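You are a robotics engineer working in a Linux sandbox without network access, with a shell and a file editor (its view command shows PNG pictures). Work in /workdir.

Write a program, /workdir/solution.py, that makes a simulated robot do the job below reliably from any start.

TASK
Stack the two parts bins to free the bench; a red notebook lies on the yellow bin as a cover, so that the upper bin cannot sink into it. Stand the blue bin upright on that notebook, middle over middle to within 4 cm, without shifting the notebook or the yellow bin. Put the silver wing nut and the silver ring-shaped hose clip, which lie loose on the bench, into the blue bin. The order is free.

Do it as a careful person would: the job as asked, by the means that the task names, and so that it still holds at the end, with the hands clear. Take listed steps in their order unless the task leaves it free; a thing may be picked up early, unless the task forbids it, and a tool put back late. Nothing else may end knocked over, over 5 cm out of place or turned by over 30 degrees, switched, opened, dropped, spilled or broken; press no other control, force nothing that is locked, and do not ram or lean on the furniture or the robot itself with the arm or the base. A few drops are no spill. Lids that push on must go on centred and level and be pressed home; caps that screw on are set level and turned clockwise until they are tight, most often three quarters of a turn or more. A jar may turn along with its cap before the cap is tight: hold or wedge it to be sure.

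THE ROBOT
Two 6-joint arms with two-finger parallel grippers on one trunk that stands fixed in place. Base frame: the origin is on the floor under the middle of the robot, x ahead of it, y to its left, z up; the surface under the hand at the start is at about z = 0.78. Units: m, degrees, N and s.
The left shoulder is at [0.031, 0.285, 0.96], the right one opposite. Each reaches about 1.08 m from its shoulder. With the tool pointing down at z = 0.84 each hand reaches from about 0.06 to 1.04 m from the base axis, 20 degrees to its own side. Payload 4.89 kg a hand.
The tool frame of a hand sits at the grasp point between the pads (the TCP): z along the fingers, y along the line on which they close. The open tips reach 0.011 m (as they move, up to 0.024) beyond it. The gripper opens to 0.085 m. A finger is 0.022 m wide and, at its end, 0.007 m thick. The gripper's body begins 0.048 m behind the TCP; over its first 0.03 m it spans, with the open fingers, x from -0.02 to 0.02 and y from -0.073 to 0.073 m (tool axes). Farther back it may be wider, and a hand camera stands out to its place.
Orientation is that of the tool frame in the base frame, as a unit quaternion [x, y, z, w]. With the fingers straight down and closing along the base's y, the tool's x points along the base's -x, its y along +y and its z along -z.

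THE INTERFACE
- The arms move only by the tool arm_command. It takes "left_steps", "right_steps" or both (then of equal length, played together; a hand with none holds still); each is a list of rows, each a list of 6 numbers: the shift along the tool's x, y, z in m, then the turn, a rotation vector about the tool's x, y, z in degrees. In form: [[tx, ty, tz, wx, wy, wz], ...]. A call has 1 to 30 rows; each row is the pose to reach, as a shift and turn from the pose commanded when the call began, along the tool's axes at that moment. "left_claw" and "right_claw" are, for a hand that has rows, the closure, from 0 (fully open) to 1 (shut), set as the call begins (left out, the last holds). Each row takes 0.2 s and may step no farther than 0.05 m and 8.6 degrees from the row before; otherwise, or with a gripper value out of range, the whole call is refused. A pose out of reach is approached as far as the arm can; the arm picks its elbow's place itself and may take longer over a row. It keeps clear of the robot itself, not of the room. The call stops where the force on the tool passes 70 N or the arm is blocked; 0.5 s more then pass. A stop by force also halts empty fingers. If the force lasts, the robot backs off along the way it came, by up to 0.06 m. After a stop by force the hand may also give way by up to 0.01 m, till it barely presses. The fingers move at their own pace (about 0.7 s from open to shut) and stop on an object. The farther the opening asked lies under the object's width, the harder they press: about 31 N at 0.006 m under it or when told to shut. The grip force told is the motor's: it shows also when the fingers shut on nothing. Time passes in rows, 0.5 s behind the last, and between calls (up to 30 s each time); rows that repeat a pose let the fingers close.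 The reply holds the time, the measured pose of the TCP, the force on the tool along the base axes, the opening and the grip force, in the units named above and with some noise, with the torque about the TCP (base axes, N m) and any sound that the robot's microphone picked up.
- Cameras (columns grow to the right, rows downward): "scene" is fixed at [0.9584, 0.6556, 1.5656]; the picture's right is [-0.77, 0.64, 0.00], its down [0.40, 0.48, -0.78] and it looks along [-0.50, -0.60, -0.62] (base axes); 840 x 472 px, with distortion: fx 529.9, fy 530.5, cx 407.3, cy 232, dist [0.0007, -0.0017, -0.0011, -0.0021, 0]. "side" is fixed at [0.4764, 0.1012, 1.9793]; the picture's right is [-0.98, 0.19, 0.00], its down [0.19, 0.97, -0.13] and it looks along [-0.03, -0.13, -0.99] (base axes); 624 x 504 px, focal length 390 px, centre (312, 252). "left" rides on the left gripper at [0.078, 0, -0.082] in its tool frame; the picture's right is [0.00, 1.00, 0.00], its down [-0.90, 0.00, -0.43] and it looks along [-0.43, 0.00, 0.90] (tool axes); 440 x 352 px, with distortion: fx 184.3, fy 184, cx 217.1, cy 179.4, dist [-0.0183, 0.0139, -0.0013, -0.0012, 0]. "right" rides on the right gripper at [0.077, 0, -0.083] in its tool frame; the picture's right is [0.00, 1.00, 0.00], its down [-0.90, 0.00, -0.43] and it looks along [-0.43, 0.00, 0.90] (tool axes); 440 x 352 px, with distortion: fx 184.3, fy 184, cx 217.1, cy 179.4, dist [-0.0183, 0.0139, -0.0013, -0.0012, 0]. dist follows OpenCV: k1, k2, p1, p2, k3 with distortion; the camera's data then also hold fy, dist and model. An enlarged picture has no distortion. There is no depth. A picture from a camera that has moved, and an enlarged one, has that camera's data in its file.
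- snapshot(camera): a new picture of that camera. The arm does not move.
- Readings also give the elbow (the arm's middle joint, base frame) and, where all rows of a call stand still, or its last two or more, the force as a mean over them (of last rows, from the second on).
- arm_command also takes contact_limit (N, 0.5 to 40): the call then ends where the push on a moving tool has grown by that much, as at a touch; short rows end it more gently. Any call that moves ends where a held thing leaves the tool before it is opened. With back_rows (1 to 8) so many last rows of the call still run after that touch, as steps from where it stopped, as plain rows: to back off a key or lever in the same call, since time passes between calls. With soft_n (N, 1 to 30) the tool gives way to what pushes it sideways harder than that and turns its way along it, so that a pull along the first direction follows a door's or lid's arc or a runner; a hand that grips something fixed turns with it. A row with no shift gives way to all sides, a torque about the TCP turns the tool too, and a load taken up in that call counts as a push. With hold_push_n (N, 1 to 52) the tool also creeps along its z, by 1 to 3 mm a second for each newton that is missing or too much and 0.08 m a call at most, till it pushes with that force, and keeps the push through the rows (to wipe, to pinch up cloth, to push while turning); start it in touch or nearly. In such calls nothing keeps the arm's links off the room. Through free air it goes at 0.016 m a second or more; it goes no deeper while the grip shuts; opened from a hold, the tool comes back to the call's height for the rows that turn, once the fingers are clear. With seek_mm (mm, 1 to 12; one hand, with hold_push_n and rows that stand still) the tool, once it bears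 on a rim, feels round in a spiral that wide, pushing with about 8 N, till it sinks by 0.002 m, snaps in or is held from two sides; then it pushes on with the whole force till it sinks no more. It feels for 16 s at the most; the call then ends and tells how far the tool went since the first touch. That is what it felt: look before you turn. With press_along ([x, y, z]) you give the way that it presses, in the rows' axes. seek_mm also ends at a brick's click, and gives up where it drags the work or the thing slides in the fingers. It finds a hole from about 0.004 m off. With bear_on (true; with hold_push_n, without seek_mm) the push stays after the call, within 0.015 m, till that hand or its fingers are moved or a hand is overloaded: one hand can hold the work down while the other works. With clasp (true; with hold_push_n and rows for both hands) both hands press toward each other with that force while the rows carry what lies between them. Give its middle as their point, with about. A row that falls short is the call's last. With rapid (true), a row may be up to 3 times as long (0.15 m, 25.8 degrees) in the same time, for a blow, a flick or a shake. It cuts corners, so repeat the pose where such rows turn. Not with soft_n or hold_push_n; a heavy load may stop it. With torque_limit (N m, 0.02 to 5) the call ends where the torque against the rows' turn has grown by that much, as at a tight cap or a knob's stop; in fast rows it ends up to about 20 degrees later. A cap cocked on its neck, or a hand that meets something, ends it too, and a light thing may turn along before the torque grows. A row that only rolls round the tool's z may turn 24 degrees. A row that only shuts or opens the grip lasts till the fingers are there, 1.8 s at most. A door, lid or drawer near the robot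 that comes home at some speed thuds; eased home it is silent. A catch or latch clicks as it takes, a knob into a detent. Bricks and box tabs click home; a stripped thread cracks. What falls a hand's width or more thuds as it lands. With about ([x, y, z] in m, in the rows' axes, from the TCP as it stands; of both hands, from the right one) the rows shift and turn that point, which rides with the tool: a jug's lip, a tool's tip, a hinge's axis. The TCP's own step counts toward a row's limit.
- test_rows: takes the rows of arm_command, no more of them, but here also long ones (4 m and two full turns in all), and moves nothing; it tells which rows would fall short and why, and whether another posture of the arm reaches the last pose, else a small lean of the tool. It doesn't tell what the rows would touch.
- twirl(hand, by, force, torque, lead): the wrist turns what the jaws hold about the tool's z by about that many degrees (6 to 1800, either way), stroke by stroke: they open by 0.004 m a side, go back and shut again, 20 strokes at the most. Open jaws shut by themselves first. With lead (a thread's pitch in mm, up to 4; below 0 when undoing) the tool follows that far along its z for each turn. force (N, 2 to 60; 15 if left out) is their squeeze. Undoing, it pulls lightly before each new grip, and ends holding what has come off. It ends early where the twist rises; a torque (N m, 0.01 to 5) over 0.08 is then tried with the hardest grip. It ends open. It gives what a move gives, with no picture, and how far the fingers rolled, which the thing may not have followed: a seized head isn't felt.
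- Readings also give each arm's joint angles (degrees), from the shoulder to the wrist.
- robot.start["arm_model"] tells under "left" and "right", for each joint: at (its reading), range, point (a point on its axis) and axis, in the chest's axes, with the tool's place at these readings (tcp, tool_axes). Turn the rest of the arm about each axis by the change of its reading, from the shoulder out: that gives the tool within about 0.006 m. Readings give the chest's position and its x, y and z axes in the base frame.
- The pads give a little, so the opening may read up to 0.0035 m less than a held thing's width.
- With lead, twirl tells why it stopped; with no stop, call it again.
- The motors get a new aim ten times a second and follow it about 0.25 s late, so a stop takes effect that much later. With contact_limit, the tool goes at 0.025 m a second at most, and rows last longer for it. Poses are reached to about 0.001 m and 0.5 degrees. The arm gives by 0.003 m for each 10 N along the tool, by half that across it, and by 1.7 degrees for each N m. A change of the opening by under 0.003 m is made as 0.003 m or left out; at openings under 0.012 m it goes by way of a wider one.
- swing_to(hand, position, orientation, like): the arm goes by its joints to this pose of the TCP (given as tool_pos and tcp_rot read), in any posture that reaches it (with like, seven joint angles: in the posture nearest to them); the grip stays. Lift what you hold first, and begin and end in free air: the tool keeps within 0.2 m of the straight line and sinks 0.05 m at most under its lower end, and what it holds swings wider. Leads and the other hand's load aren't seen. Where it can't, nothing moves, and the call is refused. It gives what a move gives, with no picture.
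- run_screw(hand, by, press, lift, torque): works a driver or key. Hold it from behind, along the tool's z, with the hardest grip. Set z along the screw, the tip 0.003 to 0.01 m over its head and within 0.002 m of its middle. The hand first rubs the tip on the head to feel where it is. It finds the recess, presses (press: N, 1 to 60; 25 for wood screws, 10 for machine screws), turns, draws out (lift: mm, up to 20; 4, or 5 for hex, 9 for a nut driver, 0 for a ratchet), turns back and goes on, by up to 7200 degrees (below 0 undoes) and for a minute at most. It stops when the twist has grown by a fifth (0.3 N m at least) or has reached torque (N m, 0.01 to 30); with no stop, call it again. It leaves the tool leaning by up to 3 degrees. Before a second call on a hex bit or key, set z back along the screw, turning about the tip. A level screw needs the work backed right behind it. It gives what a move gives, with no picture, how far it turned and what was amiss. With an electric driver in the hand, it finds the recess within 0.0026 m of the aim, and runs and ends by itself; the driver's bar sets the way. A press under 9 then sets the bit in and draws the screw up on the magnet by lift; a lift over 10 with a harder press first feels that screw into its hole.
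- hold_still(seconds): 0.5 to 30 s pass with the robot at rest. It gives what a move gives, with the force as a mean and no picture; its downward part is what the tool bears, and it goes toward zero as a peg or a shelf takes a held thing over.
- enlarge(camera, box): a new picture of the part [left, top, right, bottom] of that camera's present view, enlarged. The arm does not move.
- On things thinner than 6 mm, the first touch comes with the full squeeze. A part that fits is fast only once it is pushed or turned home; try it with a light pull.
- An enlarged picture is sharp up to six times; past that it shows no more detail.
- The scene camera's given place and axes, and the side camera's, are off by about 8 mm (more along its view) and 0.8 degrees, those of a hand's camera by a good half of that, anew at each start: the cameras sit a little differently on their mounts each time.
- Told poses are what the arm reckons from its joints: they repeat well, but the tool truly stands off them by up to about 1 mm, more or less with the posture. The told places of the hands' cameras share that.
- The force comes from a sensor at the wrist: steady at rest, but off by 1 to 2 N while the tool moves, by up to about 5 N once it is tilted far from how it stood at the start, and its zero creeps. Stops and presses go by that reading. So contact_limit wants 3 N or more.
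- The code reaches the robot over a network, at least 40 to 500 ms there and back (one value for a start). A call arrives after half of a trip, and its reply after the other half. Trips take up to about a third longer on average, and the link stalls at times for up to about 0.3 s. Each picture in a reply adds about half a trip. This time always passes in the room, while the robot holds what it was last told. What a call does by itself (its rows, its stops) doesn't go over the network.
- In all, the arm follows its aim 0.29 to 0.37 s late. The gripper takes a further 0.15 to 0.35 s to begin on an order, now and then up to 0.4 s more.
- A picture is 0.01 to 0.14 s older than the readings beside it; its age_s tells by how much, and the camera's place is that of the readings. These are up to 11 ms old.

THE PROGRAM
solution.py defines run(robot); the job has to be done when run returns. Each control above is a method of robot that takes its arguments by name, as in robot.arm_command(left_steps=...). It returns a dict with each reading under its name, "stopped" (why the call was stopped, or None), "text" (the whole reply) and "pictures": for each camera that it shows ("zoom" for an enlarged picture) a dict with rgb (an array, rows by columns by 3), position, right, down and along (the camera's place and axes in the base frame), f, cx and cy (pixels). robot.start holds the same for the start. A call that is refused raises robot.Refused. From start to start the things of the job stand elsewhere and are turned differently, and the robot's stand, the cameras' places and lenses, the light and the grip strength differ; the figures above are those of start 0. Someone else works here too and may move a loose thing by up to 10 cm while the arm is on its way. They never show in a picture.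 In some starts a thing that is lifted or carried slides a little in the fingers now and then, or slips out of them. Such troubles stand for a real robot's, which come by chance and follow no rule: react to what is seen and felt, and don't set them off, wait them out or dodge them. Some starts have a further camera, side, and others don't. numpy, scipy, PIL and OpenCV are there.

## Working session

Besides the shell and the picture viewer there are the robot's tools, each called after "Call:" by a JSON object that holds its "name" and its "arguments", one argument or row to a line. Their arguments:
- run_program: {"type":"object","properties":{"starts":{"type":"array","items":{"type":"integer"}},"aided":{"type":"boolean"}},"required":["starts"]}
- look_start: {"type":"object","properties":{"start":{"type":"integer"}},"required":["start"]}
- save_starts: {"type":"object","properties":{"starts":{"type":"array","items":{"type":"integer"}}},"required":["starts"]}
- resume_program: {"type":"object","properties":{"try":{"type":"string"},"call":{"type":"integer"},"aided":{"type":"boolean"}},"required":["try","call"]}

Start 0 reads:
t: 0.0
left_tool_pos: [0.4283, 0.2039, 1.2589]
left_tcp_rot: [0.0, 1.0, 0.0, 0.0]
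left_force: [0.0, 0.0, 0.0]
left_torque: [0.0, 0.0, 0.0]
left_grip_width: 0.0851
left_finger_force: 0.1
left_joint angles: [12.1, -9.1, 0.0, 81.1, 72.0, 90.0, 12.1]
left_elbow: [-0.007, 0.4269, 1.3801]
right_tool_pos: [0.5524, -0.2469, 1.1648]
right_tcp_rot: [0.0, 1.0, 0.0, 0.0]
right_force: [0.0, 0.0, 0.0]
right_torque: [0.0, 0.0, 0.0]
right_grip_width: 0.0851
right_finger_force: 0.1
right_joint angles: [4.5, 1.8, 0.0, 85.0, 86.8, 90.0, 4.5]
right_elbow: [0.0731, -0.4119, 1.3849]
chest position: [0.0001, 0.0002, 0.9601]
chest axes: [[1.0, -0.0002, 0.0], [0.0002, 1.0, 0.0], [0.0, 0.0, 1.0]]
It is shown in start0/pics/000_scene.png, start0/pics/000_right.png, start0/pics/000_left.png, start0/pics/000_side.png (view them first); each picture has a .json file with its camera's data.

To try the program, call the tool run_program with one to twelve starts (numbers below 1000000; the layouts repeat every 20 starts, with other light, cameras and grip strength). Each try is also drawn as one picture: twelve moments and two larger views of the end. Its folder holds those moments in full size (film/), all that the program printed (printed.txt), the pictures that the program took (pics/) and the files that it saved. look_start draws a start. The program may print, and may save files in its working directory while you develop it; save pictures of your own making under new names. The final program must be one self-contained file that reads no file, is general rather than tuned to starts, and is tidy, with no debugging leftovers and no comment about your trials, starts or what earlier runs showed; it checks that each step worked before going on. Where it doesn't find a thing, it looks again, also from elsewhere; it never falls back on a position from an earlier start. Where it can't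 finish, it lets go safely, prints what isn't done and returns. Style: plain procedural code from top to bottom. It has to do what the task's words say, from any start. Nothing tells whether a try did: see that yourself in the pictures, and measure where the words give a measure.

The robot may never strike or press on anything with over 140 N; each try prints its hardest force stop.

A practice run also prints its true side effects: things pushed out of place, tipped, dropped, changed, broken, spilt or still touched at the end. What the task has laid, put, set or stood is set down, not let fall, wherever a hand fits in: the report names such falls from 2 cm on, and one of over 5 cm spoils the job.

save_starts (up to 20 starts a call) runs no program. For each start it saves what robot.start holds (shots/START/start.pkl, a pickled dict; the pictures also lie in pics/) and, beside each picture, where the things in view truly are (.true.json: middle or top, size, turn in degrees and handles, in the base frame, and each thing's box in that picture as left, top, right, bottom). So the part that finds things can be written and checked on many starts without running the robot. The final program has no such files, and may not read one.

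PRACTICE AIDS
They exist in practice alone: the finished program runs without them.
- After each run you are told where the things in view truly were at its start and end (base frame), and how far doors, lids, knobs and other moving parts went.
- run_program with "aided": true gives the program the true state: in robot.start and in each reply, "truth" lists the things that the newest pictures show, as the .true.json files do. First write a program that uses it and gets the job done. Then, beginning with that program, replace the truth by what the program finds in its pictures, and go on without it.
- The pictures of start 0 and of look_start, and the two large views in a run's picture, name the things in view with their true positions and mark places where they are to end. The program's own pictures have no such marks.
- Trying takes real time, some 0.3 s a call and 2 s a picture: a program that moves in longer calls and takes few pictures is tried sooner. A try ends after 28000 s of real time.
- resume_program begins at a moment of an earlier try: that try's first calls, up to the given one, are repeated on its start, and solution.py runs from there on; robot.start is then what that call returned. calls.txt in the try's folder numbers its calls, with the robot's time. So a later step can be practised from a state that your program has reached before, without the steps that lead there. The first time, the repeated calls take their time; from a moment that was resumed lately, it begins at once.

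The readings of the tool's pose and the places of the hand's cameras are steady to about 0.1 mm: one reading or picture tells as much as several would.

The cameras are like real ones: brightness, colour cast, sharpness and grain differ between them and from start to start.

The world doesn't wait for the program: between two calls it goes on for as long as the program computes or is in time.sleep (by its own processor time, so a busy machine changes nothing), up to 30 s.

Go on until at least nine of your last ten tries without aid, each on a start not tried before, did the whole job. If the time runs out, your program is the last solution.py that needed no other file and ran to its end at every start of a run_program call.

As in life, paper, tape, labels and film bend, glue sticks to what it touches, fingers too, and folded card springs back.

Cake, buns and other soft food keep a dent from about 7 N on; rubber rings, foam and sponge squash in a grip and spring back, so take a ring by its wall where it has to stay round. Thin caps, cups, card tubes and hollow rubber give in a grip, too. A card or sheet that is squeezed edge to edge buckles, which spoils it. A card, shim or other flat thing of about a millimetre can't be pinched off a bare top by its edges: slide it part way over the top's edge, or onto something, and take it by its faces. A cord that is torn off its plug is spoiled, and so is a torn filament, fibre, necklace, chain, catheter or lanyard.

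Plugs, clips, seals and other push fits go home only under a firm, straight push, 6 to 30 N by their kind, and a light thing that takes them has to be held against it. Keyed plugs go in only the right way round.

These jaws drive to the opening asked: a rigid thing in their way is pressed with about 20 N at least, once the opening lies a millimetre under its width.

```bash
cd /workdir; ls -laR . | head -50; cat start0/pics/*.json; nproc; python3 -V; pip list 2>/dev/null
```

```text
.:
total 16
drwxr-xr-x  4 agent agent 4096 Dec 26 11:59 .
drwxr-xr-x 22 root  root  4096 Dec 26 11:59 ..
drwxr-xr-x  2 agent agent 4096 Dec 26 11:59 pics
drwxr-xr-x  3 agent agent 4096 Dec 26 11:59 start0

./pics:
total 8
drwxr-xr-x 2 agent agent 4096 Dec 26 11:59 .
drwxr-xr-x 4 agent agent 4096 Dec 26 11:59 ..

./start0:
total 12
drwxr-xr-x 3 agent agent 4096 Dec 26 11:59 .
drwxr-xr-x 4 agent agent 4096 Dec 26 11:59 ..
drwxr-xr-x 2 agent agent 4096 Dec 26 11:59 pics

./start0/pics:
total 1440
drwxr-xr-x 2 agent agent   4096 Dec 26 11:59 .
drwxr-xr-x 3 agent agent   4096 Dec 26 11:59 ..
-rw-r--r-- 1 agent agent    275 Jan  1  1970 000_left.json
-rw-r--r-- 1 agent agent 203144 Jan  1  1970 000_left.png
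-rw-r--r-- 1 agent agent    277 Jan  1  1970 000_right.json
-rw-r--r-- 1 agent agent 211021 Jan  1  1970 000_right.png
-rw-r--r-- 1 agent agent    278 Jan  1  1970 000_scene.json
-rw-r--r-- 1 agent agent 482764 Jan  1  1970 000_scene.png
-rw-r--r-- 1 agent agent    198 Jan  1  1970 000_side.json
-rw-r--r-- 1 agent agent 545314 Jan  1  1970 000_side.png
{"position": [0.3509, 0.2043, 1.3413], "right": [0.0003, 1.0, 0.0008], "down": [0.9027, -0.0006, 0.4301], "along": [0.4301, 0.0006, -0.9027], "f": 184.3, "cx": 217.1, "cy": 179.4, "fy": 184.0, "dist": [-0.0183, 0.0139, -0.0013, -0.0012, 0], "model": "radial", "age_s": 0.027}{"position": [0.4755, -0.2459, 1.2463], "right": [-0.0002, 1.0, 0.0007], "down": [0.9027, -0.0002, 0.4303], "along": [0.4303, 0.0007, -0.9027], "f": 184.3, "cx": 217.1, "cy": 179.4, "fy": 184.0, "dist": [-0.0183, 0.0139, -0.0013, -0.0012, 0], "model": "radial", "age_s": 0.039}{"position": [0.9584, 0.6556, 1.5656], "right": [-0.7673, 0.6413, 0.0], "down": [0.3993, 0.4778, -0.7824], "along": [-0.5017, -0.6004, -0.6227], "f": 529.9, "cx": 407.3, "cy": 232.0, "fy": 530.5, "dist": [0.0007, -0.0017, -0.0011, -0.0021, 0], "model": "radial", "age_s": 0.024}{"position": [0.4764, 0.1012, 1.9793], "right": [-0.9811, 0.1934, 0.0], "down": [0.1917, 0.9726, -0.1312], "along": [-0.0254, -0.1287, -0.9914], "f": 389.7, "cx": 312.0, "cy": 252.0, "age_s": 0.018}2
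Python 3.13.15
```

View /workdir/start0/pics/000_scene.png

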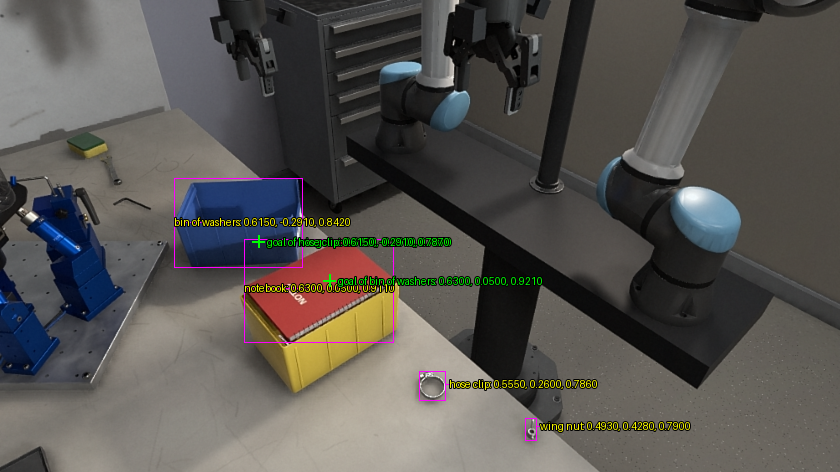

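View /workdir/start0/pics/000_side.png

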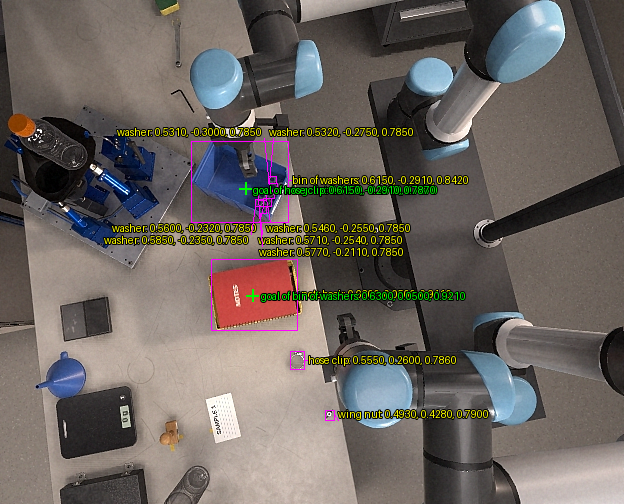

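View /workdir/start0/pics/000_left.png

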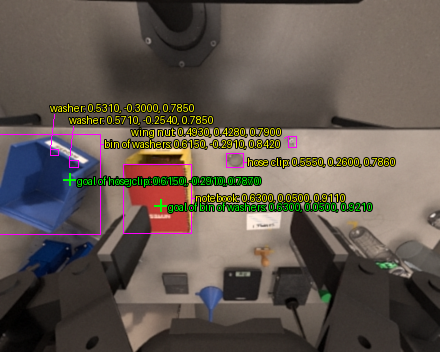

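View /workdir/start0/pics/000_right.png

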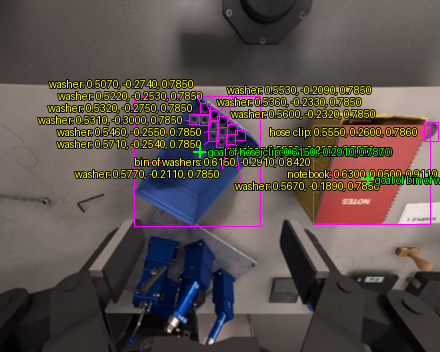

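Call:
{"name": "save_starts", "arguments": {
  "starts": [0,1,2,3,4,5,6,7,8,9,10,11,12,13,14,15,16,17,18,19]
}}

```text
shots/0: start.pkl, pics/000_scene.true.json, pics/000_right.true.json, pics/000_left.true.json, pics/000_side.true.json
shots/1: start.pkl, pics/000_scene.true.json, pics/000_right.true.json, pics/000_left.true.json, pics/000_side.true.json
shots/2: start.pkl, pics/000_scene.true.json, pics/000_right.true.json, pics/000_left.true.json, pics/000_side.true.json
shots/3: start.pkl, pics/000_scene.true.json, pics/000_right.true.json, pics/000_left.true.json, pics/000_side.true.json
shots/4: start.pkl, pics/000_scene.true.json, pics/000_right.true.json, pics/000_left.true.json, pics/000_side.true.json
shots/5: start.pkl, pics/000_scene.true.json, pics/000_right.true.json, pics/000_left.true.json, pics/000_side.true.json
shots/6: start.pkl, pics/000_scene.true.json, pics/000_right.true.json, pics/000_left.true.json, pics/000_side.true.json
shots/7: start.pkl, pics/000_scene.true.json, pics/000_right.true.json, pics/000_left.true.json, pics/000_side.true.json
shots/8: start.pkl, pics/000_scene.true.json, pics/000_right.true.json, pics/000_left.true.json, pics/000_side.true.json
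shots/9: start.pkl, pics/000_scene.true.json, pics/000_right.true.json, pics/000_left.true.json, pics/000_side.true.json
shots/10: start.pkl, pics/000_scene.true.json, pics/000_right.true.json, pics/000_left.true.json, pics/000_side.true.json
shots/11: start.pkl, pics/000_scene.true.json, pics/000_right.true.json, pics/000_left.true.json, pics/000_side.true.json
shots/12: start.pkl, pics/000_scene.true.json, pics/000_right.true.json, pics/000_left.true.json, pics/000_side.true.json
shots/13: start.pkl, pics/000_scene.true.json, pics/000_right.true.json, pics/000_left.true.json, pics/000_side.true.json
shots/14: start.pkl, pics/000_scene.true.json, pics/000_right.true.json, pics/000_left.true.json, pics/000_side.true.json
shots/15: start.pkl, pics/000_scene.true.json, pics/000_right.true.json, pics/000_left.true.json, pics/000_side.true.json
shots/16: start.pkl, pics/000_scene.true.json, pics/000_right.true.json, pics/000_left.true.json, pics/000_side.true.json
shots/17: start.pkl, pics/000_scene.true.json, pics/000_right.true.json, pics/000_left.true.json, pics/000_side.true.json
shots/18: start.pkl, pics/000_scene.true.json, pics/000_right.true.json, pics/000_left.true.json, pics/000_side.true.json
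shots/19: start.pkl, pics/000_scene.true.json, pics/000_right.true.json, pics/000_left.true.json, pics/000_side.true.json
```

```bash
cd /workdir; ls shots/0 shots/0/pics; cat shots/0/pics/000_side.true.json; echo; python3 -c "
import pickle,numpy as np
d=pickle.load(open('shots/0/start.pkl','rb'))
for k,v in d.items():
    if k=='pictures':
        for c,p in v.items(): print(c,{a:(b.shape if a=='rgb' else b) for a,b in p.items()})
    else: print(k,v)
import cv2,scipy,PIL; print(cv2.__version__,scipy.__version__,np.__version__)
"; python3 -c "import matplotlib"; python3 -c "import sklearn"; python3 -c "import torch"; free -g; which gcc
```

```text
shots/0:
pics
start.pkl

shots/0/pics:
000_left.json
000_left.png
000_left.true.json
000_right.json
000_right.png
000_right.true.json
000_scene.json
000_scene.png
000_scene.true.json
000_side.json
000_side.png
000_side.true.json
{"time_s": 0.0, "things": [{"name": "bin of washers", "centre": [0.615, -0.291, 0.842], "size": [0.15, 0.235, 0.125], "yaw": -125.0, "tilt": 0, "foot_top_z": [0.78, 0.905], "handles": [[0.522, -0.225, 0.845]], "box": [191, 141, 288, 222]}, {"name": "notebook", "centre": [0.63, 0.05, 0.911], "size": [0.155, 0.21, 0.013], "yaw": -90.0, "tilt": 0, "foot_top_z": [0.905, 0.918], "box": [211, 259, 297, 330]}, {"name": "wing nut", "centre": [0.493, 0.428, 0.79], "size": [0.038, 0.012, 0.019], "yaw": -142.0, "tilt": 0, "foot_top_z": [0.78, 0.799], "box": [325, 410, 334, 420]}, {"name": "hose clip", "centre": [0.555, 0.26, 0.786], "size": [0.042, 0.049, 0.012], "yaw": -25.0, "tilt": 0, "foot_top_z": [0.78, 0.792], "box": [290, 351, 304, 369]}, {"name": "washer", "centre": [0.546, -0.255, 0.785], "size": [0.024, 0.024, 0.003], "yaw": 24.0, "tilt": 0, "foot_top_z": [0.784, 0.787], "box": [266, 190, 274, 198]},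 {"name": "washer", "centre": [0.56, -0.232, 0.785], "size": [0.024, 0.024, 0.003], "yaw": 31.0, "tilt": 0, "foot_top_z": [0.784, 0.787], "box": [263, 198, 271, 206]}, {"name": "washer", "centre": [0.571, -0.254, 0.785], "size": [0.024, 0.024, 0.003], "yaw": 171.0, "tilt": 0, "foot_top_z": [0.784, 0.787], "box": [258, 192, 266, 200]}, {"name": "washer", "centre": [0.536, -0.233, 0.785], "size": [0.024, 0.024, 0.003], "yaw": -63.0, "tilt": 0, "foot_top_z": [0.784, 0.787]}, {"name": "washer", "centre": [0.522, -0.253, 0.785], "size": [0.024, 0.024, 0.003], "yaw": 106.0, "tilt": 0, "foot_top_z": [0.784, 0.787]}, {"name": "washer", "centre": [0.585, -0.235, 0.785], "size": [0.024, 0.024, 0.003], "yaw": -72.0, "tilt": 0, "foot_top_z": [0.784, 0.787], "box": [255, 199, 263, 206]}, {"name": "washer", "centre": [0.532, -0.275, 0.785], "size": [0.024, 0.024, 0.003], "yaw": -156.0, "tilt": 0, "foot_top_z": [0.784, 0.787], "box": [269, 183, 277, 191]}, {"name": "washer", "centre": [0.553, -0.209, 0.785], "size": [0.024, 0.024, 0.003], "yaw": 65.0, "tilt": 0, "foot_top_z": [0.784, 0.787]}, {"name": "washer", "centre": [0.577, -0.211, 0.785], "size": [0.024, 0.024, 0.003], "yaw": -176.0, "tilt": 0, "foot_top_z": [0.784, 0.787], "box": [259, 206, 266, 213]}, {"name": "washer", "centre": [0.507, -0.274, 0.785], "size": [0.024, 0.024, 0.003], "yaw": -20.0, "tilt": 0, "foot_top_z": [0.784, 0.787]}, {"name": "washer", "centre": [0.531, -0.3, 0.785], "size": [0.024, 0.024, 0.003], "yaw": 0.0, "tilt": 0, "foot_top_z": [0.784, 0.787], "box": [268, 176, 276, 183]}, {"name": "washer", "centre": [0.567, -0.189, 0.785], "size": [0.024, 0.024, 0.003], "yaw": -139.0, "tilt": 0, "foot_top_z": [0.784, 0.787]}]}
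stopped None
text t: 0.0
left_tool_pos: [0.4283, 0.2039, 1.2589]
left_tcp_rot: [0.0, 1.0, 0.0, 0.0]
left_force: [0.0, 0.0, 0.0]
left_torque: [0.0, 0.0, 0.0]
left_grip_width: 0.0851
left_finger_force: 0.1
left_joint angles: [12.1, -9.1, 0.0, 81.1, 72.0, 90.0, 12.1]
left_elbow: [-0.007, 0.4269, 1.3801]
right_tool_pos: [0.5524, -0.2469, 1.1648]
right_tcp_rot: [0.0, 1.0, 0.0, 0.0]
right_force: [0.0, 0.0, 0.0]
right_torque: [0.0, 0.0, 0.0]
right_grip_width: 0.0851
right_finger_force: 0.1
right_joint angles: [4.5, 1.8, 0.0, 85.0, 86.8, 90.0, 4.5]
right_elbow: [0.0731, -0.4119, 1.3849]
chest position: [0.0001, 0.0002, 0.9601]
chest axes: [[1.0, -0.0002, 0.0], [0.0002, 1.0, 0.0], [0.0, 0.0, 1.0]]
t 0.0
left_tool_pos [0.4283, 0.2039, 1.2589]
left_tcp_rot [0.0, 1.0, 0.0, 0.0]
left_force [0.0, 0.0, 0.0]
left_torque [0.0, 0.0, 0.0]
left_grip_width 0.0851
left_finger_force 0.1
left_joint angles [12.1, -9.1, 0.0, 81.1, 72.0, 90.0, 12.1]
left_elbow [-0.007, 0.4269, 1.3801]
right_tool_pos [0.5524, -0.2469, 1.1648]
right_tcp_rot [0.0, 1.0, 0.0, 0.0]
right_force [0.0, 0.0, 0.0]
right_torque [0.0, 0.0, 0.0]
right_grip_width 0.0851
right_finger_force 0.1
right_joint angles [4.5, 1.8, 0.0, 85.0, 86.8, 90.0, 4.5]
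right_elbow [0.0731, -0.4119, 1.3849]
chest position [0.0001, 0.0002, 0.9601]
chest axes [[1.0, -0.0002, 0.0], [0.0002, 1.0, 0.0], [0.0, 0.0, 1.0]]
scene {'position': array([0.9584, 0.6556, 1.5656]), 'right': array([-0.7673,  0.6413,  0.    ]), 'down': array([ 0.3993,  0.4778, -0.7824]), 'along': array([-0.5017, -0.6004, -0.6227]), 'f': 529.9, 'cx': 407.3, 'cy': 232.0, 'fy': 530.5, 'dist': array([ 0.0007, -0.0017, -0.0011, -0.0021,  0.    ]), 'model': 'radial', 'age_s': 0.024, 'rgb': (472, 840, 3)}
right {'position': array([ 0.4755, -0.2459,  1.2463]), 'right': array([-2.e-04,  1.e+00,  7.e-04]), 'down': array([ 9.027e-01, -2.000e-04,  4.303e-01]), 'along': array([ 4.303e-01,  7.000e-04, -9.027e-01]), 'f': 184.3, 'cx': 217.1, 'cy': 179.4, 'fy': 184.0, 'dist': array([-0.0183,  0.0139, -0.0013, -0.0012,  0.    ]), 'model': 'radial', 'age_s': 0.039, 'rgb': (352, 440, 3)}
left {'position': array([0.3509, 0.2043, 1.3413]), 'right': array([3.e-04, 1.e+00, 8.e-04]), 'down': array([ 9.027e-01, -6.000e-04,  4.301e-01]), 'along': array([ 4.301e-01,  6.000e-04, -9.027e-01]), 'f': 184.3, 'cx': 217.1, 'cy': 179.4, 'fy': 184.0, 'dist': array([-0.0183,  0.0139, -0.0013, -0.0012,  0.    ]), 'model': 'radial', 'age_s': 0.027, 'rgb': (352, 440, 3)}
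side {'position': array([0.4764, 0.1012, 1.9793]), 'right': array([-0.9811,  0.1934,  0.    ]), 'down': array([ 0.1917,  0.9726, -0.1312]), 'along': array([-0.0254, -0.1287, -0.9914]), 'f': 389.7, 'cx': 312.0, 'cy': 252.0, 'age_s': 0.018, 'rgb': (504, 624, 3)}
arm_model {'left': {'at': [12.1, -9.13, 0.0, 81.11, 71.97, 90.0, 12.08], 'range': [[-170.0, 170.0], [-95.0, 112.0], [0.0, 0.0], [2.0, 164.0], [-66.0, 273.0], [-170.0, 170.0], [-175.0, 175.0]], 'point': [[0.06, 0.42, 0.0], [0.0311, 0.2851, 0.0], [0.0311, 0.2851, 0.0], [-0.0074, 0.4273, 0.4196], [0.3571, 0.3491, 0.5409], [0.3305, 0.225, 0.5409], [0.4282, 0.204, 0.4408]], 'axis': [[0.0, 0.0, -1.0], [0.2096, 0.9778, 0.0], [0.0, 0.0, 0.0], [0.2096, 0.9778, 0.0], [-0.2096, -0.9778, 0.0], [0.9778, -0.2096, -0.0003], [0.0003, -0.0001, 1.0]], 'slides': [False, False, False, False, False, False, False], 'tcp': [0.4282, 0.204, 0.2988], 'tool_axes': [[-1.0, 0.0003, 0.0003], [0.0003, 1.0, 0.0001], [-0.0003, 0.0001, -1.0]]}, 'right': {'at': [4.52, 1.79, 0.0, 85.02, 86.82, 90.0, 4.54], 'range': [[-170.0, 170.0], [-95.0, 112.0], [0.0, 0.0], [2.0, 164.0], [-66.0, 273.0], [-170.0, 170.0], [-175.0, 175.0]], 'point': [[0.06, -0.42, 0.0], [0.0491, -0.2824, 0.0], [0.0491, -0.2824, 0.0], [0.0727, -0.412, 0.4248], [0.4629, -0.3812, 0.4466], [0.4529, -0.2546, 0.4466], [0.5526, -0.2467, 0.3466]], 'axis': [[0.0, 0.0, 1.0], [-0.0788, 0.9969, 0.0], [0.0, 0.0, 0.0], [-0.0788, 0.9969, 0.0], [0.0788, -0.9969, 0.0], [-0.9969, -0.0788, -0.0001], [0.0001, 0.0, -1.0]], 'slides': [False, False, False, False, False, False, False], 'tcp': [0.5526, -0.2467, 0.2046], 'tool_axes': [[-1.0, 0.0003, -0.0001], [0.0003, 1.0, 0.0], [0.0001, 0.0, -1.0]]}}
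4.12.0 1.16.1 2.3.5
               total        used        free      shared  buff/cache   available
Mem:               3           0           3           0           0           3
Swap:              0           0           0Traceback (most recent call last):
  File "<string>", line 1, in <module>
    import matplotlib
ModuleNotFoundError: No module named 'matplotlib'
Traceback (most recent call last):
  File "<string>", line 1, in <module>
    import sklearn
ModuleNotFoundError: No module named 'sklearn'
Traceback (most recent call last):
  File "<string>", line 1, in <module>
    import torch
ModuleNotFoundError: No module named 'torch'
which: no gcc in (/usr/local/sbin:/usr/local/bin:/usr/sbin:/usr/bin:/sbin:/bin)
```

```bash
cd /workdir; mkdir -p dev; cat > dev/summ.py <<'E'
import pickle,json,glob,numpy as np,sys
for s in sorted(int(x.split('/')[1]) for x in glob.glob('shots/*')):
    d=pickle.load(open(f'shots/{s}/start.pkl','rb'))
    th={}
    nw=0
    for f in glob.glob(f'shots/{s}/pics/*.true.json'):
        T=json.load(open(f))['things']
        nw=max(nw,sum(t['name']=='washer' for t in T))
        for t in T:
            th[t['name']]=t
    print(s,list(d['pictures']),d['left_tool_pos'],d['right_tool_pos'],d['chest position'],'washers',nw, 'scene',d['pictures']['scene']['position'],d['pictures']['scene']['rgb'].shape,d['pictures']['scene']['f'],d['pictures']['left']['rgb'].shape,d['pictures']['left']['f'])
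    for n,t in th.items():
        if n!='washer': print('    ',n,t['centre'],t['size'],t['yaw'],t['foot_top_z'],t.get('handles',''))
E
python3 dev/summ.py
python3 - <<'E'
import cv2,numpy as np
for k in range(4):
    ims=[cv2.resize(cv2.imread(f'/workdir/shots/{s}/pics/000_scene.png'),(840,472)) for s in range(k*6,min(20,k*6+6))]
    for i,im in enumerate(ims): cv2.putText(im,str(k*6+i),(10,30),0,1,(0,255,0),2)
    while len(ims)<6: ims.append(ims[0]*0)
    cv2.imwrite(f'/workdir/dev/sc{k}.png',np.vstack([np.hstack(ims[i:i+2]) for i in (0,2,4)]))
E
```

```text
0 ['scene', 'right', 'left', 'side'] [0.4283, 0.2039, 1.2589] [0.5524, -0.2469, 1.1648] [0.0001, 0.0002, 0.9601] washers 12 scene [0.9584 0.6556 1.5656] (472, 840, 3) 529.9 (352, 440, 3) 184.3
     bin of washers [0.615, -0.291, 0.842] [0.15, 0.235, 0.125] -125.0 [0.78, 0.905] [[0.522, -0.225, 0.845]]
     notebook [0.63, 0.05, 0.911] [0.155, 0.21, 0.013] -90.0 [0.905, 0.918] 
     wing nut [0.493, 0.428, 0.79] [0.038, 0.012, 0.019] -142.0 [0.78, 0.799] 
     hose clip [0.555, 0.26, 0.786] [0.042, 0.049, 0.012] -25.0 [0.78, 0.792] 
1 ['scene', 'right', 'left', 'side'] [0.4976, 0.2584, 1.242] [0.5148, -0.2226, 1.2218] [-0.0, 0.0001, 0.96] washers 0 scene [0.8368 0.6054 1.5557] (472, 840, 3) 473.6 (352, 440, 3) 184.3
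     bin of washers [0.646, -0.259, 0.842] [0.15, 0.235, 0.125] -11.0 [0.78, 0.905] [[0.625, -0.372, 0.845]]
     notebook [0.63, 0.05, 0.911] [0.155, 0.21, 0.013] -90.0 [0.905, 0.918] 
     wing nut [0.588, 0.175, 0.79] [0.038, 0.012, 0.019] 85.0 [0.78, 0.799] 
     hose clip [0.61, 0.308, 0.786] [0.042, 0.049, 0.012] 121.0 [0.78, 0.792] 
2 ['scene', 'right', 'left', 'side'] [0.4594, 0.1193, 1.2047] [0.4613, -0.3183, 1.198] [-0.0001, -0.0, 0.9599] washers 0 scene [0.9472 0.6571 1.833 ] (472, 840, 3) 653.2 (352, 440, 3) 184.3
     bin of washers [0.595, -0.472, 0.842] [0.15, 0.235, 0.125] 59.0 [0.78, 0.905] [[0.693, -0.531, 0.845]]
     notebook [0.63, 0.0, 0.911] [0.155, 0.21, 0.013] -90.0 [0.905, 0.918] 
     wing nut [0.614, 0.11, 0.79] [0.038, 0.012, 0.019] 15.0 [0.78, 0.799] 
     hose clip [0.534, 0.15, 0.786] [0.042, 0.049, 0.012] -57.0 [0.78, 0.792] 
     bolt [0.551, -0.021, 0.793] [0.058, 0.02, 0.017] -90.0 [0.784, 0.801] 
     bin of fixture bolts [0.63, 0.0, 0.842] [0.15, 0.235, 0.125] -90.0 [0.78, 0.905] [[0.515, 0.0, 0.845]]
3 ['scene', 'right', 'left', 'side'] [0.546, 0.1255, 1.1546] [0.5304, -0.3469, 1.2003] [-0.0001, 0.0001, 0.96] washers 7 scene [1.1323 1.2008 2.0412] (472, 840, 3) 653.2 (352, 440, 3) 184.3
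     bin of washers [0.658, -0.415, 0.842] [0.15, 0.235, 0.125] -42.0 [0.78, 0.905] [[0.582, -0.5, 0.845]]
     notebook [0.63, 0.0, 0.911] [0.155, 0.21, 0.013] -90.0 [0.905, 0.918] 
     wing nut [0.557, 0.114, 0.79] [0.038, 0.012, 0.019] 36.0 [0.78, 0.799] 
     hose clip [0.658, 0.361, 0.786] [0.042, 0.049, 0.012] 57.0 [0.78, 0.792] 
     bin of fixture bolts [0.63, 0.0, 0.842] [0.15, 0.235, 0.125] -90.0 [0.78, 0.905] [[0.515, 0.0, 0.845]]
     bolt [0.529, -0.021, 0.793] [0.058, 0.02, 0.017] 90.0 [0.784, 0.801] Traceback (most recent call last):
  File "/workdir/dev/summ.py", line 13, in <module>
    if n!='washer': print('    ',n,t['centre'],t['size'],t['yaw'],t['foot_top_z'],t.get('handles',''))
                                               ~^^^^^^^^
KeyError: 'size'
```

View /workdir/dev/sc0.png

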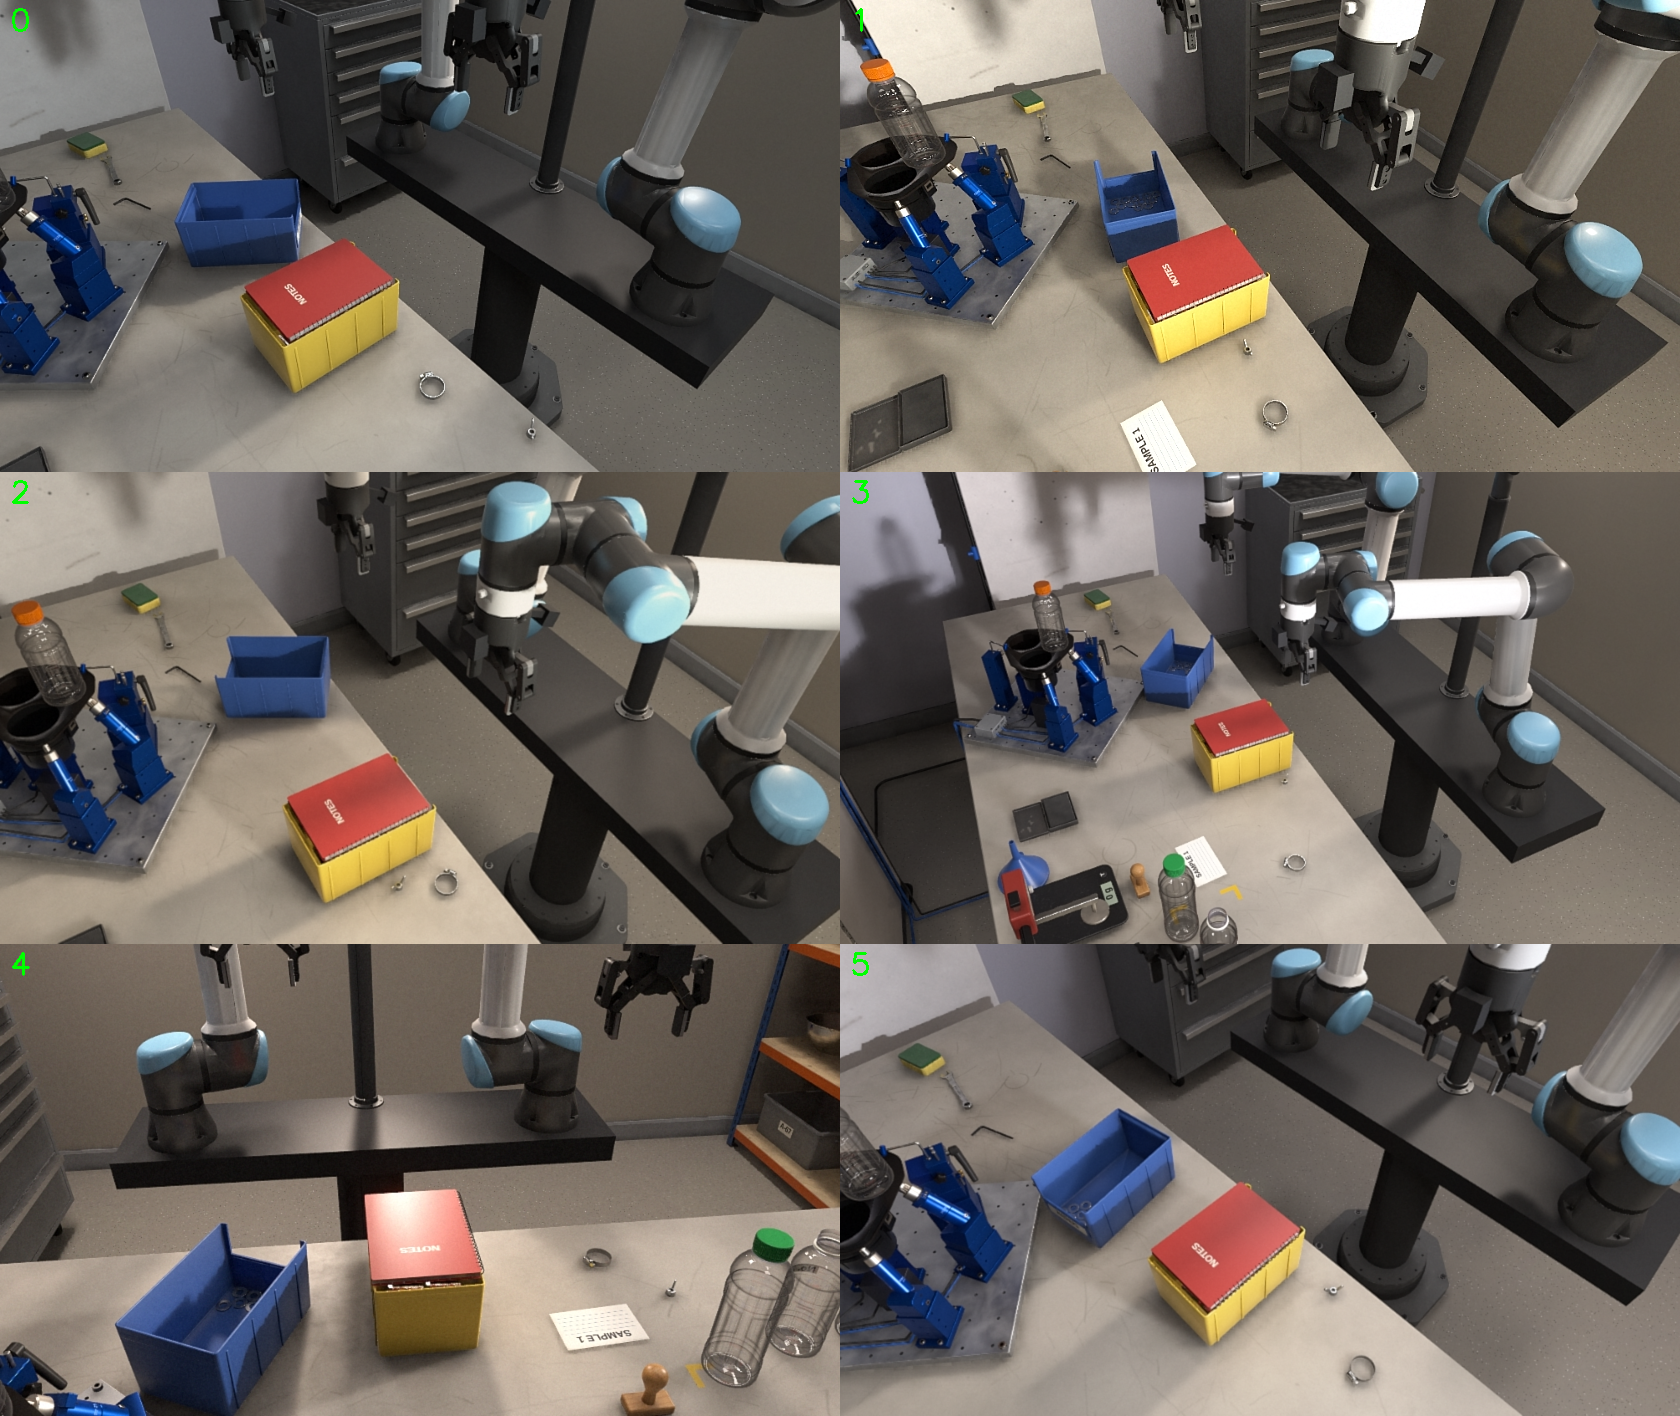

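```bash
cd /workdir; sed -i "s/if n!='washer': print.*/if n not in('washer','bolt'): print('    ',n,t.get('centre'),t.get('size'),t.get('yaw'),t.get('foot_top_z'),t.get('handles',''), '' if 'size' in t else t)/" dev/summ.py; python3 dev/summ.py | tail -n +20
```

```text
     wing nut [0.557, 0.114, 0.79] [0.038, 0.012, 0.019] 36.0 [0.78, 0.799]  
     hose clip [0.658, 0.361, 0.786] [0.042, 0.049, 0.012] 57.0 [0.78, 0.792]  
     bin of fixture bolts [0.63, 0.0, 0.842] [0.15, 0.235, 0.125] -90.0 [0.78, 0.905] [[0.515, 0.0, 0.845]] 
     clamp lever [0.874, -0.445, 0.954] None None None [[0.873, -0.434, 0.934]] {'name': 'clamp lever', 'centre': [0.874, -0.445, 0.954], 'handles': [[0.873, -0.434, 0.934]], 'moves': 'turns', 'axis': [-0.97, 0.26, 0.0], 'pivot': [0.888, -0.46, 0.973], 'now': 0.0, 'shut_open': [0.0, 75.0], 'box': [-14, 271, 1, 281]}
4 ['scene', 'right', 'left', 'side'] [0.5852, 0.3633, 1.1948] [0.4469, -0.1597, 1.2428] [0.0, 0.0003, 0.96] washers 0 scene [ 1.3936 -0.0441  1.4827] (472, 840, 3) 642.1 (352, 440, 3) 184.3
     bin of washers [0.697, -0.234, 0.842] [0.15, 0.235, 0.125] -116.0 [0.78, 0.905] [[0.594, -0.185, 0.845]] 
     notebook [0.63, 0.05, 0.911] [0.155, 0.21, 0.013] -90.0 [0.905, 0.918]  
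     wing nut [0.661, 0.451, 0.79] [0.038, 0.012, 0.019] 137.0 [0.78, 0.799]  
     hose clip [0.566, 0.363, 0.786] [0.042, 0.049, 0.012] 23.0 [0.78, 0.792]  
     bottle cap [0.82, 0.46, 1.0] [0.042, 0.042, 0.018] -60.0 [0.991, 1.009]  
     tall bottle [0.82, 0.46, 0.893] [0.073, 0.073, 0.226] -60.0 [0.78, 1.006]  
     test card [0.72, 0.31, 0.781] [0.127, 0.076, 0.002] -86.0 [0.78, 0.782]  
     sample bottle two [0.78, 0.58, 0.875] [0.073, 0.073, 0.191] -98.0 [0.78, 0.971]  
5 ['scene', 'right', 'left', 'side'] [0.4359, 0.1874, 1.256] [0.5102, -0.3038, 1.1892] [0.0001, 0.0002, 0.96] washers 0 scene [1.0036 0.3906 1.6882] (472, 840, 3) 543.1 (352, 440, 3) 184.3
     bin of washers [0.717, -0.317, 0.842] [0.15, 0.235, 0.125] 100.0 [0.78, 0.905] [[0.83, -0.297, 0.845]] 
     notebook [0.68, 0.0, 0.911] [0.155, 0.21, 0.013] -90.0 [0.905, 0.918]  
     wing nut [0.561, 0.152, 0.79] [0.038, 0.012, 0.019] -33.0 [0.78, 0.799]  
     hose clip [0.641, 0.279, 0.786] [0.042, 0.049, 0.012] 80.0 [0.78, 0.792]  
6 ['scene', 'right', 'left', 'side'] [0.3724, 0.1091, 1.2396] [0.5514, -0.4652, 1.215] [-0.0, -0.0001, 0.9599] washers 12 scene [0.9773 0.5645 2.1177] (472, 840, 3) 557.8 (352, 440, 3) 184.3
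     bin of washers [0.649, -0.537, 0.842] [0.15, 0.235, 0.125] -98.0 [0.78, 0.905] [[0.536, -0.522, 0.845]] 
     notebook [0.68, -0.05, 0.911] [0.155, 0.21, 0.013] -90.0 [0.905, 0.918]  
     wing nut [0.539, 0.094, 0.79] [0.038, 0.012, 0.019] -100.0 [0.78, 0.799]  
     hose clip [0.682, 0.342, 0.786] [0.042, 0.049, 0.012] -139.0 [0.78, 0.792]  
7 ['scene', 'right', 'left', 'side'] [0.3857, 0.0454, 1.2536] [0.4551, -0.3257, 1.239] [-0.0, -0.0, 0.96] washers 0 scene [0.9355 0.6642 1.5842] (472, 840, 3) 485.0 (352, 440, 3) 184.3
     bin of washers [0.643, -0.515, 0.842] [0.15, 0.235, 0.125] -57.0 [0.78, 0.905] [[0.547, -0.577, 0.845]] 
     notebook [0.68, -0.05, 0.911] [0.155, 0.21, 0.013] -90.0 [0.905, 0.918]  
     wing nut [0.729, 0.051, 0.79] [0.038, 0.012, 0.019] -2.0 [0.78, 0.799]  
     hose clip [0.546, 0.383, 0.786] [0.042, 0.049, 0.012] -93.0 [0.78, 0.792]  
8 ['scene', 'right', 'left', 'side'] [0.4465, 0.1604, 1.2284] [0.4216, -0.2165, 1.2536] [0.0, -0.0003, 0.9601] washers 0 scene [1.1557 0.263  1.7061] (472, 840, 3) 501.5 (352, 440, 3) 184.3
     bin of washers [0.544, -0.51, 0.842] [0.15, 0.235, 0.125] -122.0 [0.78, 0.905] [[0.447, -0.449, 0.845]] 
     notebook [0.58, 0.0, 0.911] [0.155, 0.21, 0.013] -90.0 [0.905, 0.918]  
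     wing nut [0.651, 0.393, 0.79] [0.038, 0.012, 0.019] -72.0 [0.78, 0.799]  
     hose clip [0.503, 0.384, 0.786] [0.042, 0.049, 0.012] -21.0 [0.78, 0.792]  
9 ['scene', 'right', 'left', 'side'] [0.5852, 0.2581, 1.1606] [0.4282, -0.2034, 1.2497] [0.0001, 0.0002, 0.9597] washers 0 scene [ 0.7797 -0.6545  1.7456] (472, 840, 3) 434.0 (352, 440, 3) 184.3
     bin of washers [0.561, -0.42, 0.842] [0.15, 0.235, 0.125] 154.0 [0.78, 0.905] [[0.611, -0.317, 0.845]] 
     notebook [0.63, 0.0, 0.911] [0.155, 0.21, 0.013] -90.0 [0.905, 0.918]  
     wing nut [0.471, 0.273, 0.79] [0.038, 0.012, 0.019] -82.0 [0.78, 0.799]  
     hose clip [0.582, 0.342, 0.786] [0.042, 0.049, 0.012] 50.0 [0.78, 0.792]  
     bottle cap [0.9, 0.366, 1.0] [0.042, 0.042, 0.018] -60.0 [0.991, 1.009]  
     bin of fixture bolts [0.63, 0.0, 0.842] [0.15, 0.235, 0.125] -90.0 [0.78, 0.905] [[0.515, 0.0, 0.845]] 
     tall bottle [0.9, 0.366, 0.893] [0.073, 0.073, 0.226] -60.0 [0.78, 1.006]  
     test card [0.8, 0.216, 0.781] [0.127, 0.076, 0.002] -86.0 [0.78, 0.782]  
10 ['scene', 'right', 'left', 'side'] [0.3744, 0.1043, 1.2433] [0.4934, -0.267, 1.2505] [0.0, 0.0, 0.9601] washers 0 scene [ 1.2382 -0.5811  1.496 ] (472, 840, 3) 506.0 (352, 440, 3) 184.3
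     bin of washers [0.598, -0.501, 0.842] [0.15, 0.235, 0.125] 70.0 [0.78, 0.905] [[0.705, -0.541, 0.845]] 
     notebook [0.63, 0.0, 0.911] [0.155, 0.21, 0.013] -90.0 [0.905, 0.918]  
     wing nut [0.567, 0.246, 0.79] [0.038, 0.012, 0.019] 66.0 [0.78, 0.799]  
     hose clip [0.655, 0.234, 0.786] [0.042, 0.049, 0.012] 144.0 [0.78, 0.792]  
11 ['scene', 'right', 'left', 'side'] [0.5174, 0.2155, 1.199] [0.5164, -0.2176, 1.1982] [0.0, -0.0001, 0.96] washers 9 scene [0.8639 0.4656 1.8403] (472, 840, 3) 535.2 (352, 440, 3) 184.3
     bin of washers [0.601, -0.416, 0.842] [0.15, 0.235, 0.125] -173.0 [0.78, 0.905] [[0.587, -0.302, 0.845]] 
     notebook [0.58, -0.05, 0.911] [0.155, 0.21, 0.013] -90.0 [0.905, 0.918]  
     wing nut [0.593, 0.372, 0.79] [0.038, 0.012, 0.019] -107.0 [0.78, 0.799]  
     hose clip [0.475, 0.481, 0.786] [0.042, 0.049, 0.012] -58.0 [0.78, 0.792]  
     bin of fixture bolts [0.58, -0.05, 0.842] [0.15, 0.235, 0.125] -90.0 [0.78, 0.905] [[0.465, -0.05, 0.845]] 
     bottle cap [0.85, 0.43, 1.0] [0.042, 0.042, 0.018] -60.0 [0.991, 1.009]  
12 ['scene', 'right', 'left', 'side'] [0.5352, 0.1667, 1.165] [0.449, -0.1526, 1.2052] [0.0001, 0.0, 0.9601] washers 6 scene [0.9396 0.3655 1.6211] (472, 840, 3) 542.3 (352, 440, 3) 184.3
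     bin of washers [0.646, -0.213, 0.842] [0.15, 0.235, 0.125] -76.0 [0.78, 0.905] [[0.535, -0.241, 0.845]] 
     notebook [0.58, 0.0, 0.911] [0.155, 0.21, 0.013] -90.0 [0.905, 0.918]  
     wing nut [0.518, 0.154, 0.79] [0.038, 0.012, 0.019] -158.0 [0.78, 0.799]  
     hose clip [0.627, 0.197, 0.786] [0.042, 0.049, 0.012] -133.0 [0.78, 0.792]  
     bin of fixture bolts [0.58, 0.0, 0.842] [0.15, 0.235, 0.125] -90.0 [0.78, 0.905] [[0.465, 0.0, 0.845]] 
13 ['scene', 'right', 'left', 'side'] [0.4471, 0.1582, 1.2027] [0.4854, -0.2809, 1.2577] [0.0001, 0.0002, 0.9599] washers 0 scene [ 1.2419 -0.0376  1.6609] (472, 840, 3) 653.2 (352, 440, 3) 184.3
     bin of washers [0.565, -0.42, 0.842] [0.15, 0.235, 0.125] 115.0 [0.78, 0.905] [[0.669, -0.372, 0.845]] 
     notebook [0.63, 0.0, 0.911] [0.155, 0.21, 0.013] -90.0 [0.905, 0.918]  
     wing nut [0.707, 0.222, 0.79] [0.038, 0.012, 0.019] -98.0 [0.78, 0.799]  
     hose clip [0.505, 0.404, 0.786] [0.042, 0.049, 0.012] 91.0 [0.78, 0.792]  
14 ['scene', 'right', 'left', 'side'] [0.5137, 0.2232, 1.1569] [0.4706, -0.3045, 1.2398] [-0.0, 0.0001, 0.9602] washers 0 scene [ 1.2648 -0.1864  1.4779] (472, 840, 3) 589.0 (352, 440, 3) 184.3
     bin of washers [0.665, -0.286, 0.842] [0.15, 0.235, 0.125] 83.0 [0.78, 0.905] [[0.779, -0.299, 0.845]] 
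     notebook [0.63, -0.05, 0.911] [0.155, 0.21, 0.013] -90.0 [0.905, 0.918]  
     wing nut [0.667, 0.127, 0.79] [0.038, 0.012, 0.019] 21.0 [0.78, 0.799]  
     hose clip [0.5, 0.25, 0.786] [0.042, 0.049, 0.012] -155.0 [0.78, 0.792]  
     bottle cap [0.9, 0.297, 1.0] [0.042, 0.042, 0.018] -60.0 [0.991, 1.009]  
15 ['scene', 'right', 'left', 'side'] [0.5082, 0.2368, 1.1515] [0.425, -0.2109, 1.2424] [-0.0002, 0.0001, 0.9601] washers 0 scene [1.1206 0.582  1.5373] (472, 840, 3) 588.2 (352, 440, 3) 184.3
     bin of washers [0.601, -0.349, 0.842] [0.15, 0.235, 0.125] -48.0 [0.78, 0.905] [[0.516, -0.426, 0.845]] 
     notebook [0.58, 0.0, 0.911] [0.155, 0.21, 0.013] -90.0 [0.905, 0.918]  
     wing nut [0.574, 0.166, 0.79] [0.038, 0.012, 0.019] 34.0 [0.78, 0.799]  
     hose clip [0.467, 0.456, 0.786] [0.042, 0.049, 0.012] 149.0 [0.78, 0.792]  
     bin of fixture bolts [0.58, 0.0, 0.842] [0.15, 0.235, 0.125] -90.0 [0.78, 0.905] [[0.465, 0.0, 0.845]] 
16 ['scene', 'right', 'left', 'side'] [0.5194, 0.2121, 1.2167] [0.5246, -0.1973, 1.1567] [-0.0, -0.0001, 0.9598] washers 7 scene [ 1.2882 -0.2266  2.0523] (472, 840, 3) 653.2 (352, 440, 3) 184.3
     bin of washers [0.608, -0.333, 0.842] [0.15, 0.235, 0.125] 24.0 [0.78, 0.905] [[0.655, -0.437, 0.845]] 
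     notebook [0.58, 0.0, 0.911] [0.155, 0.21, 0.013] -90.0 [0.905, 0.918]  
     wing nut [0.507, 0.185, 0.79] [0.038, 0.012, 0.019] 70.0 [0.78, 0.799]  
     hose clip [0.588, 0.41, 0.786] [0.042, 0.049, 0.012] -111.0 [0.78, 0.792]  
     bin of fixture bolts [0.58, 0.0, 0.842] [0.15, 0.235, 0.125] -90.0 [0.78, 0.905] [[0.465, 0.0, 0.845]] 
     clamp lever [0.824, -0.445, 0.954] None None None [[0.823, -0.434, 0.934]] {'name': 'clamp lever', 'centre': [0.824, -0.445, 0.954], 'handles': [[0.823, -0.434, 0.934]], 'moves': 'turns', 'axis': [-0.97, 0.26, 0.0], 'pivot': [0.838, -0.46, 0.973], 'now': 0.0, 'shut_open': [0.0, 75.0]}
17 ['scene', 'right', 'left', 'side'] [0.4353, 0.1896, 1.2345] [0.502, -0.2496, 1.1614] [0.0, -0.0001, 0.9602] washers 10 scene [ 0.8879 -0.6393  1.6217] (472, 840, 3) 433.5 (352, 440, 3) 184.3
     bin of washers [0.607, -0.325, 0.842] [0.15, 0.235, 0.125] 68.0 [0.78, 0.905] [[0.713, -0.368, 0.845]] 
     notebook [0.58, 0.05, 0.911] [0.155, 0.21, 0.013] -90.0 [0.905, 0.918]  
     wing nut [0.425, 0.364, 0.79] [0.038, 0.012, 0.019] 59.0 [0.78, 0.799]  
     hose clip [0.557, 0.326, 0.786] [0.042, 0.049, 0.012] 7.0 [0.78, 0.792]  
     clamp lever [0.824, -0.395, 0.954] None None None [[0.823, -0.384, 0.934]] {'name': 'clamp lever', 'centre': [0.824, -0.395, 0.954], 'handles': [[0.823, -0.384, 0.934]], 'moves': 'turns', 'axis': [-0.97, 0.26, 0.0], 'pivot': [0.838, -0.41, 0.973], 'now': 0.0, 'shut_open': [0.0, 75.0], 'box': [-4, 257, 35, 282]}
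     black star knob [0.869, -0.377, 0.96] None None None [[0.87, -0.375, 0.96]] {'name': 'black star knob', 'centre': [0.869, -0.377, 0.96], 'handles': [[0.87, -0.375, 0.96]], 'moves': 'turns', 'axis': [0.26, 0.97, 0.0], 'pivot': [0.867, -0.386, 0.96], 'now': 0.0, 'shut_open': [0.0, 270.0], 'box': [21, 278, 31, 286]}
18 ['scene', 'right', 'left', 'side'] [0.4514, 0.1449, 1.204] [0.4526, -0.1422, 1.2075] [-0.0001, 0.0, 0.9602] washers 0 scene [0.9882 0.0331 1.7095] (472, 840, 3) 641.8 (352, 440, 3) 184.3
     bin of washers [0.519, -0.255, 0.842] [0.15, 0.235, 0.125] 67.0 [0.78, 0.905] [[0.624, -0.3, 0.845]] 
     notebook [0.58, 0.0, 0.911] [0.155, 0.21, 0.013] -90.0 [0.905, 0.918]  
     wing nut [0.576, 0.209, 0.79] [0.038, 0.012, 0.019] 83.0 [0.78, 0.799]  
     hose clip [0.488, 0.302, 0.786] [0.042, 0.049, 0.012] 106.0 [0.78, 0.792]  
     bin of fixture bolts [0.58, 0.0, 0.842] [0.15, 0.235, 0.125] -90.0 [0.78, 0.905] [[0.465, 0.0, 0.845]] 
19 ['scene', 'right', 'left', 'side'] [0.4557, 0.1316, 1.1961] [0.4687, -0.3074, 1.2185] [0.0, 0.0001, 0.96] washers 0 scene [0.8842 0.4323 1.6594] (472, 840, 3) 505.3 (352, 440, 3) 184.3
     bin of washers [0.556, -0.385, 0.842] [0.15, 0.235, 0.125] 130.0 [0.78, 0.905] [[0.643, -0.311, 0.845]] 
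     notebook [0.58, 0.0, 0.911] [0.155, 0.21, 0.013] -90.0 [0.905, 0.918]  
     wing nut [0.506, 0.293, 0.79] [0.038, 0.012, 0.019] -44.0 [0.78, 0.799]  
     hose clip [0.521, 0.156, 0.786] [0.042, 0.049, 0.012] 68.0 [0.78, 0.792]  
     bin of fixture bolts [0.58, 0.0, 0.842] [0.15, 0.235, 0.125] -90.0 [0.78, 0.905] [[0.465, 0.0, 0.845]] 
```

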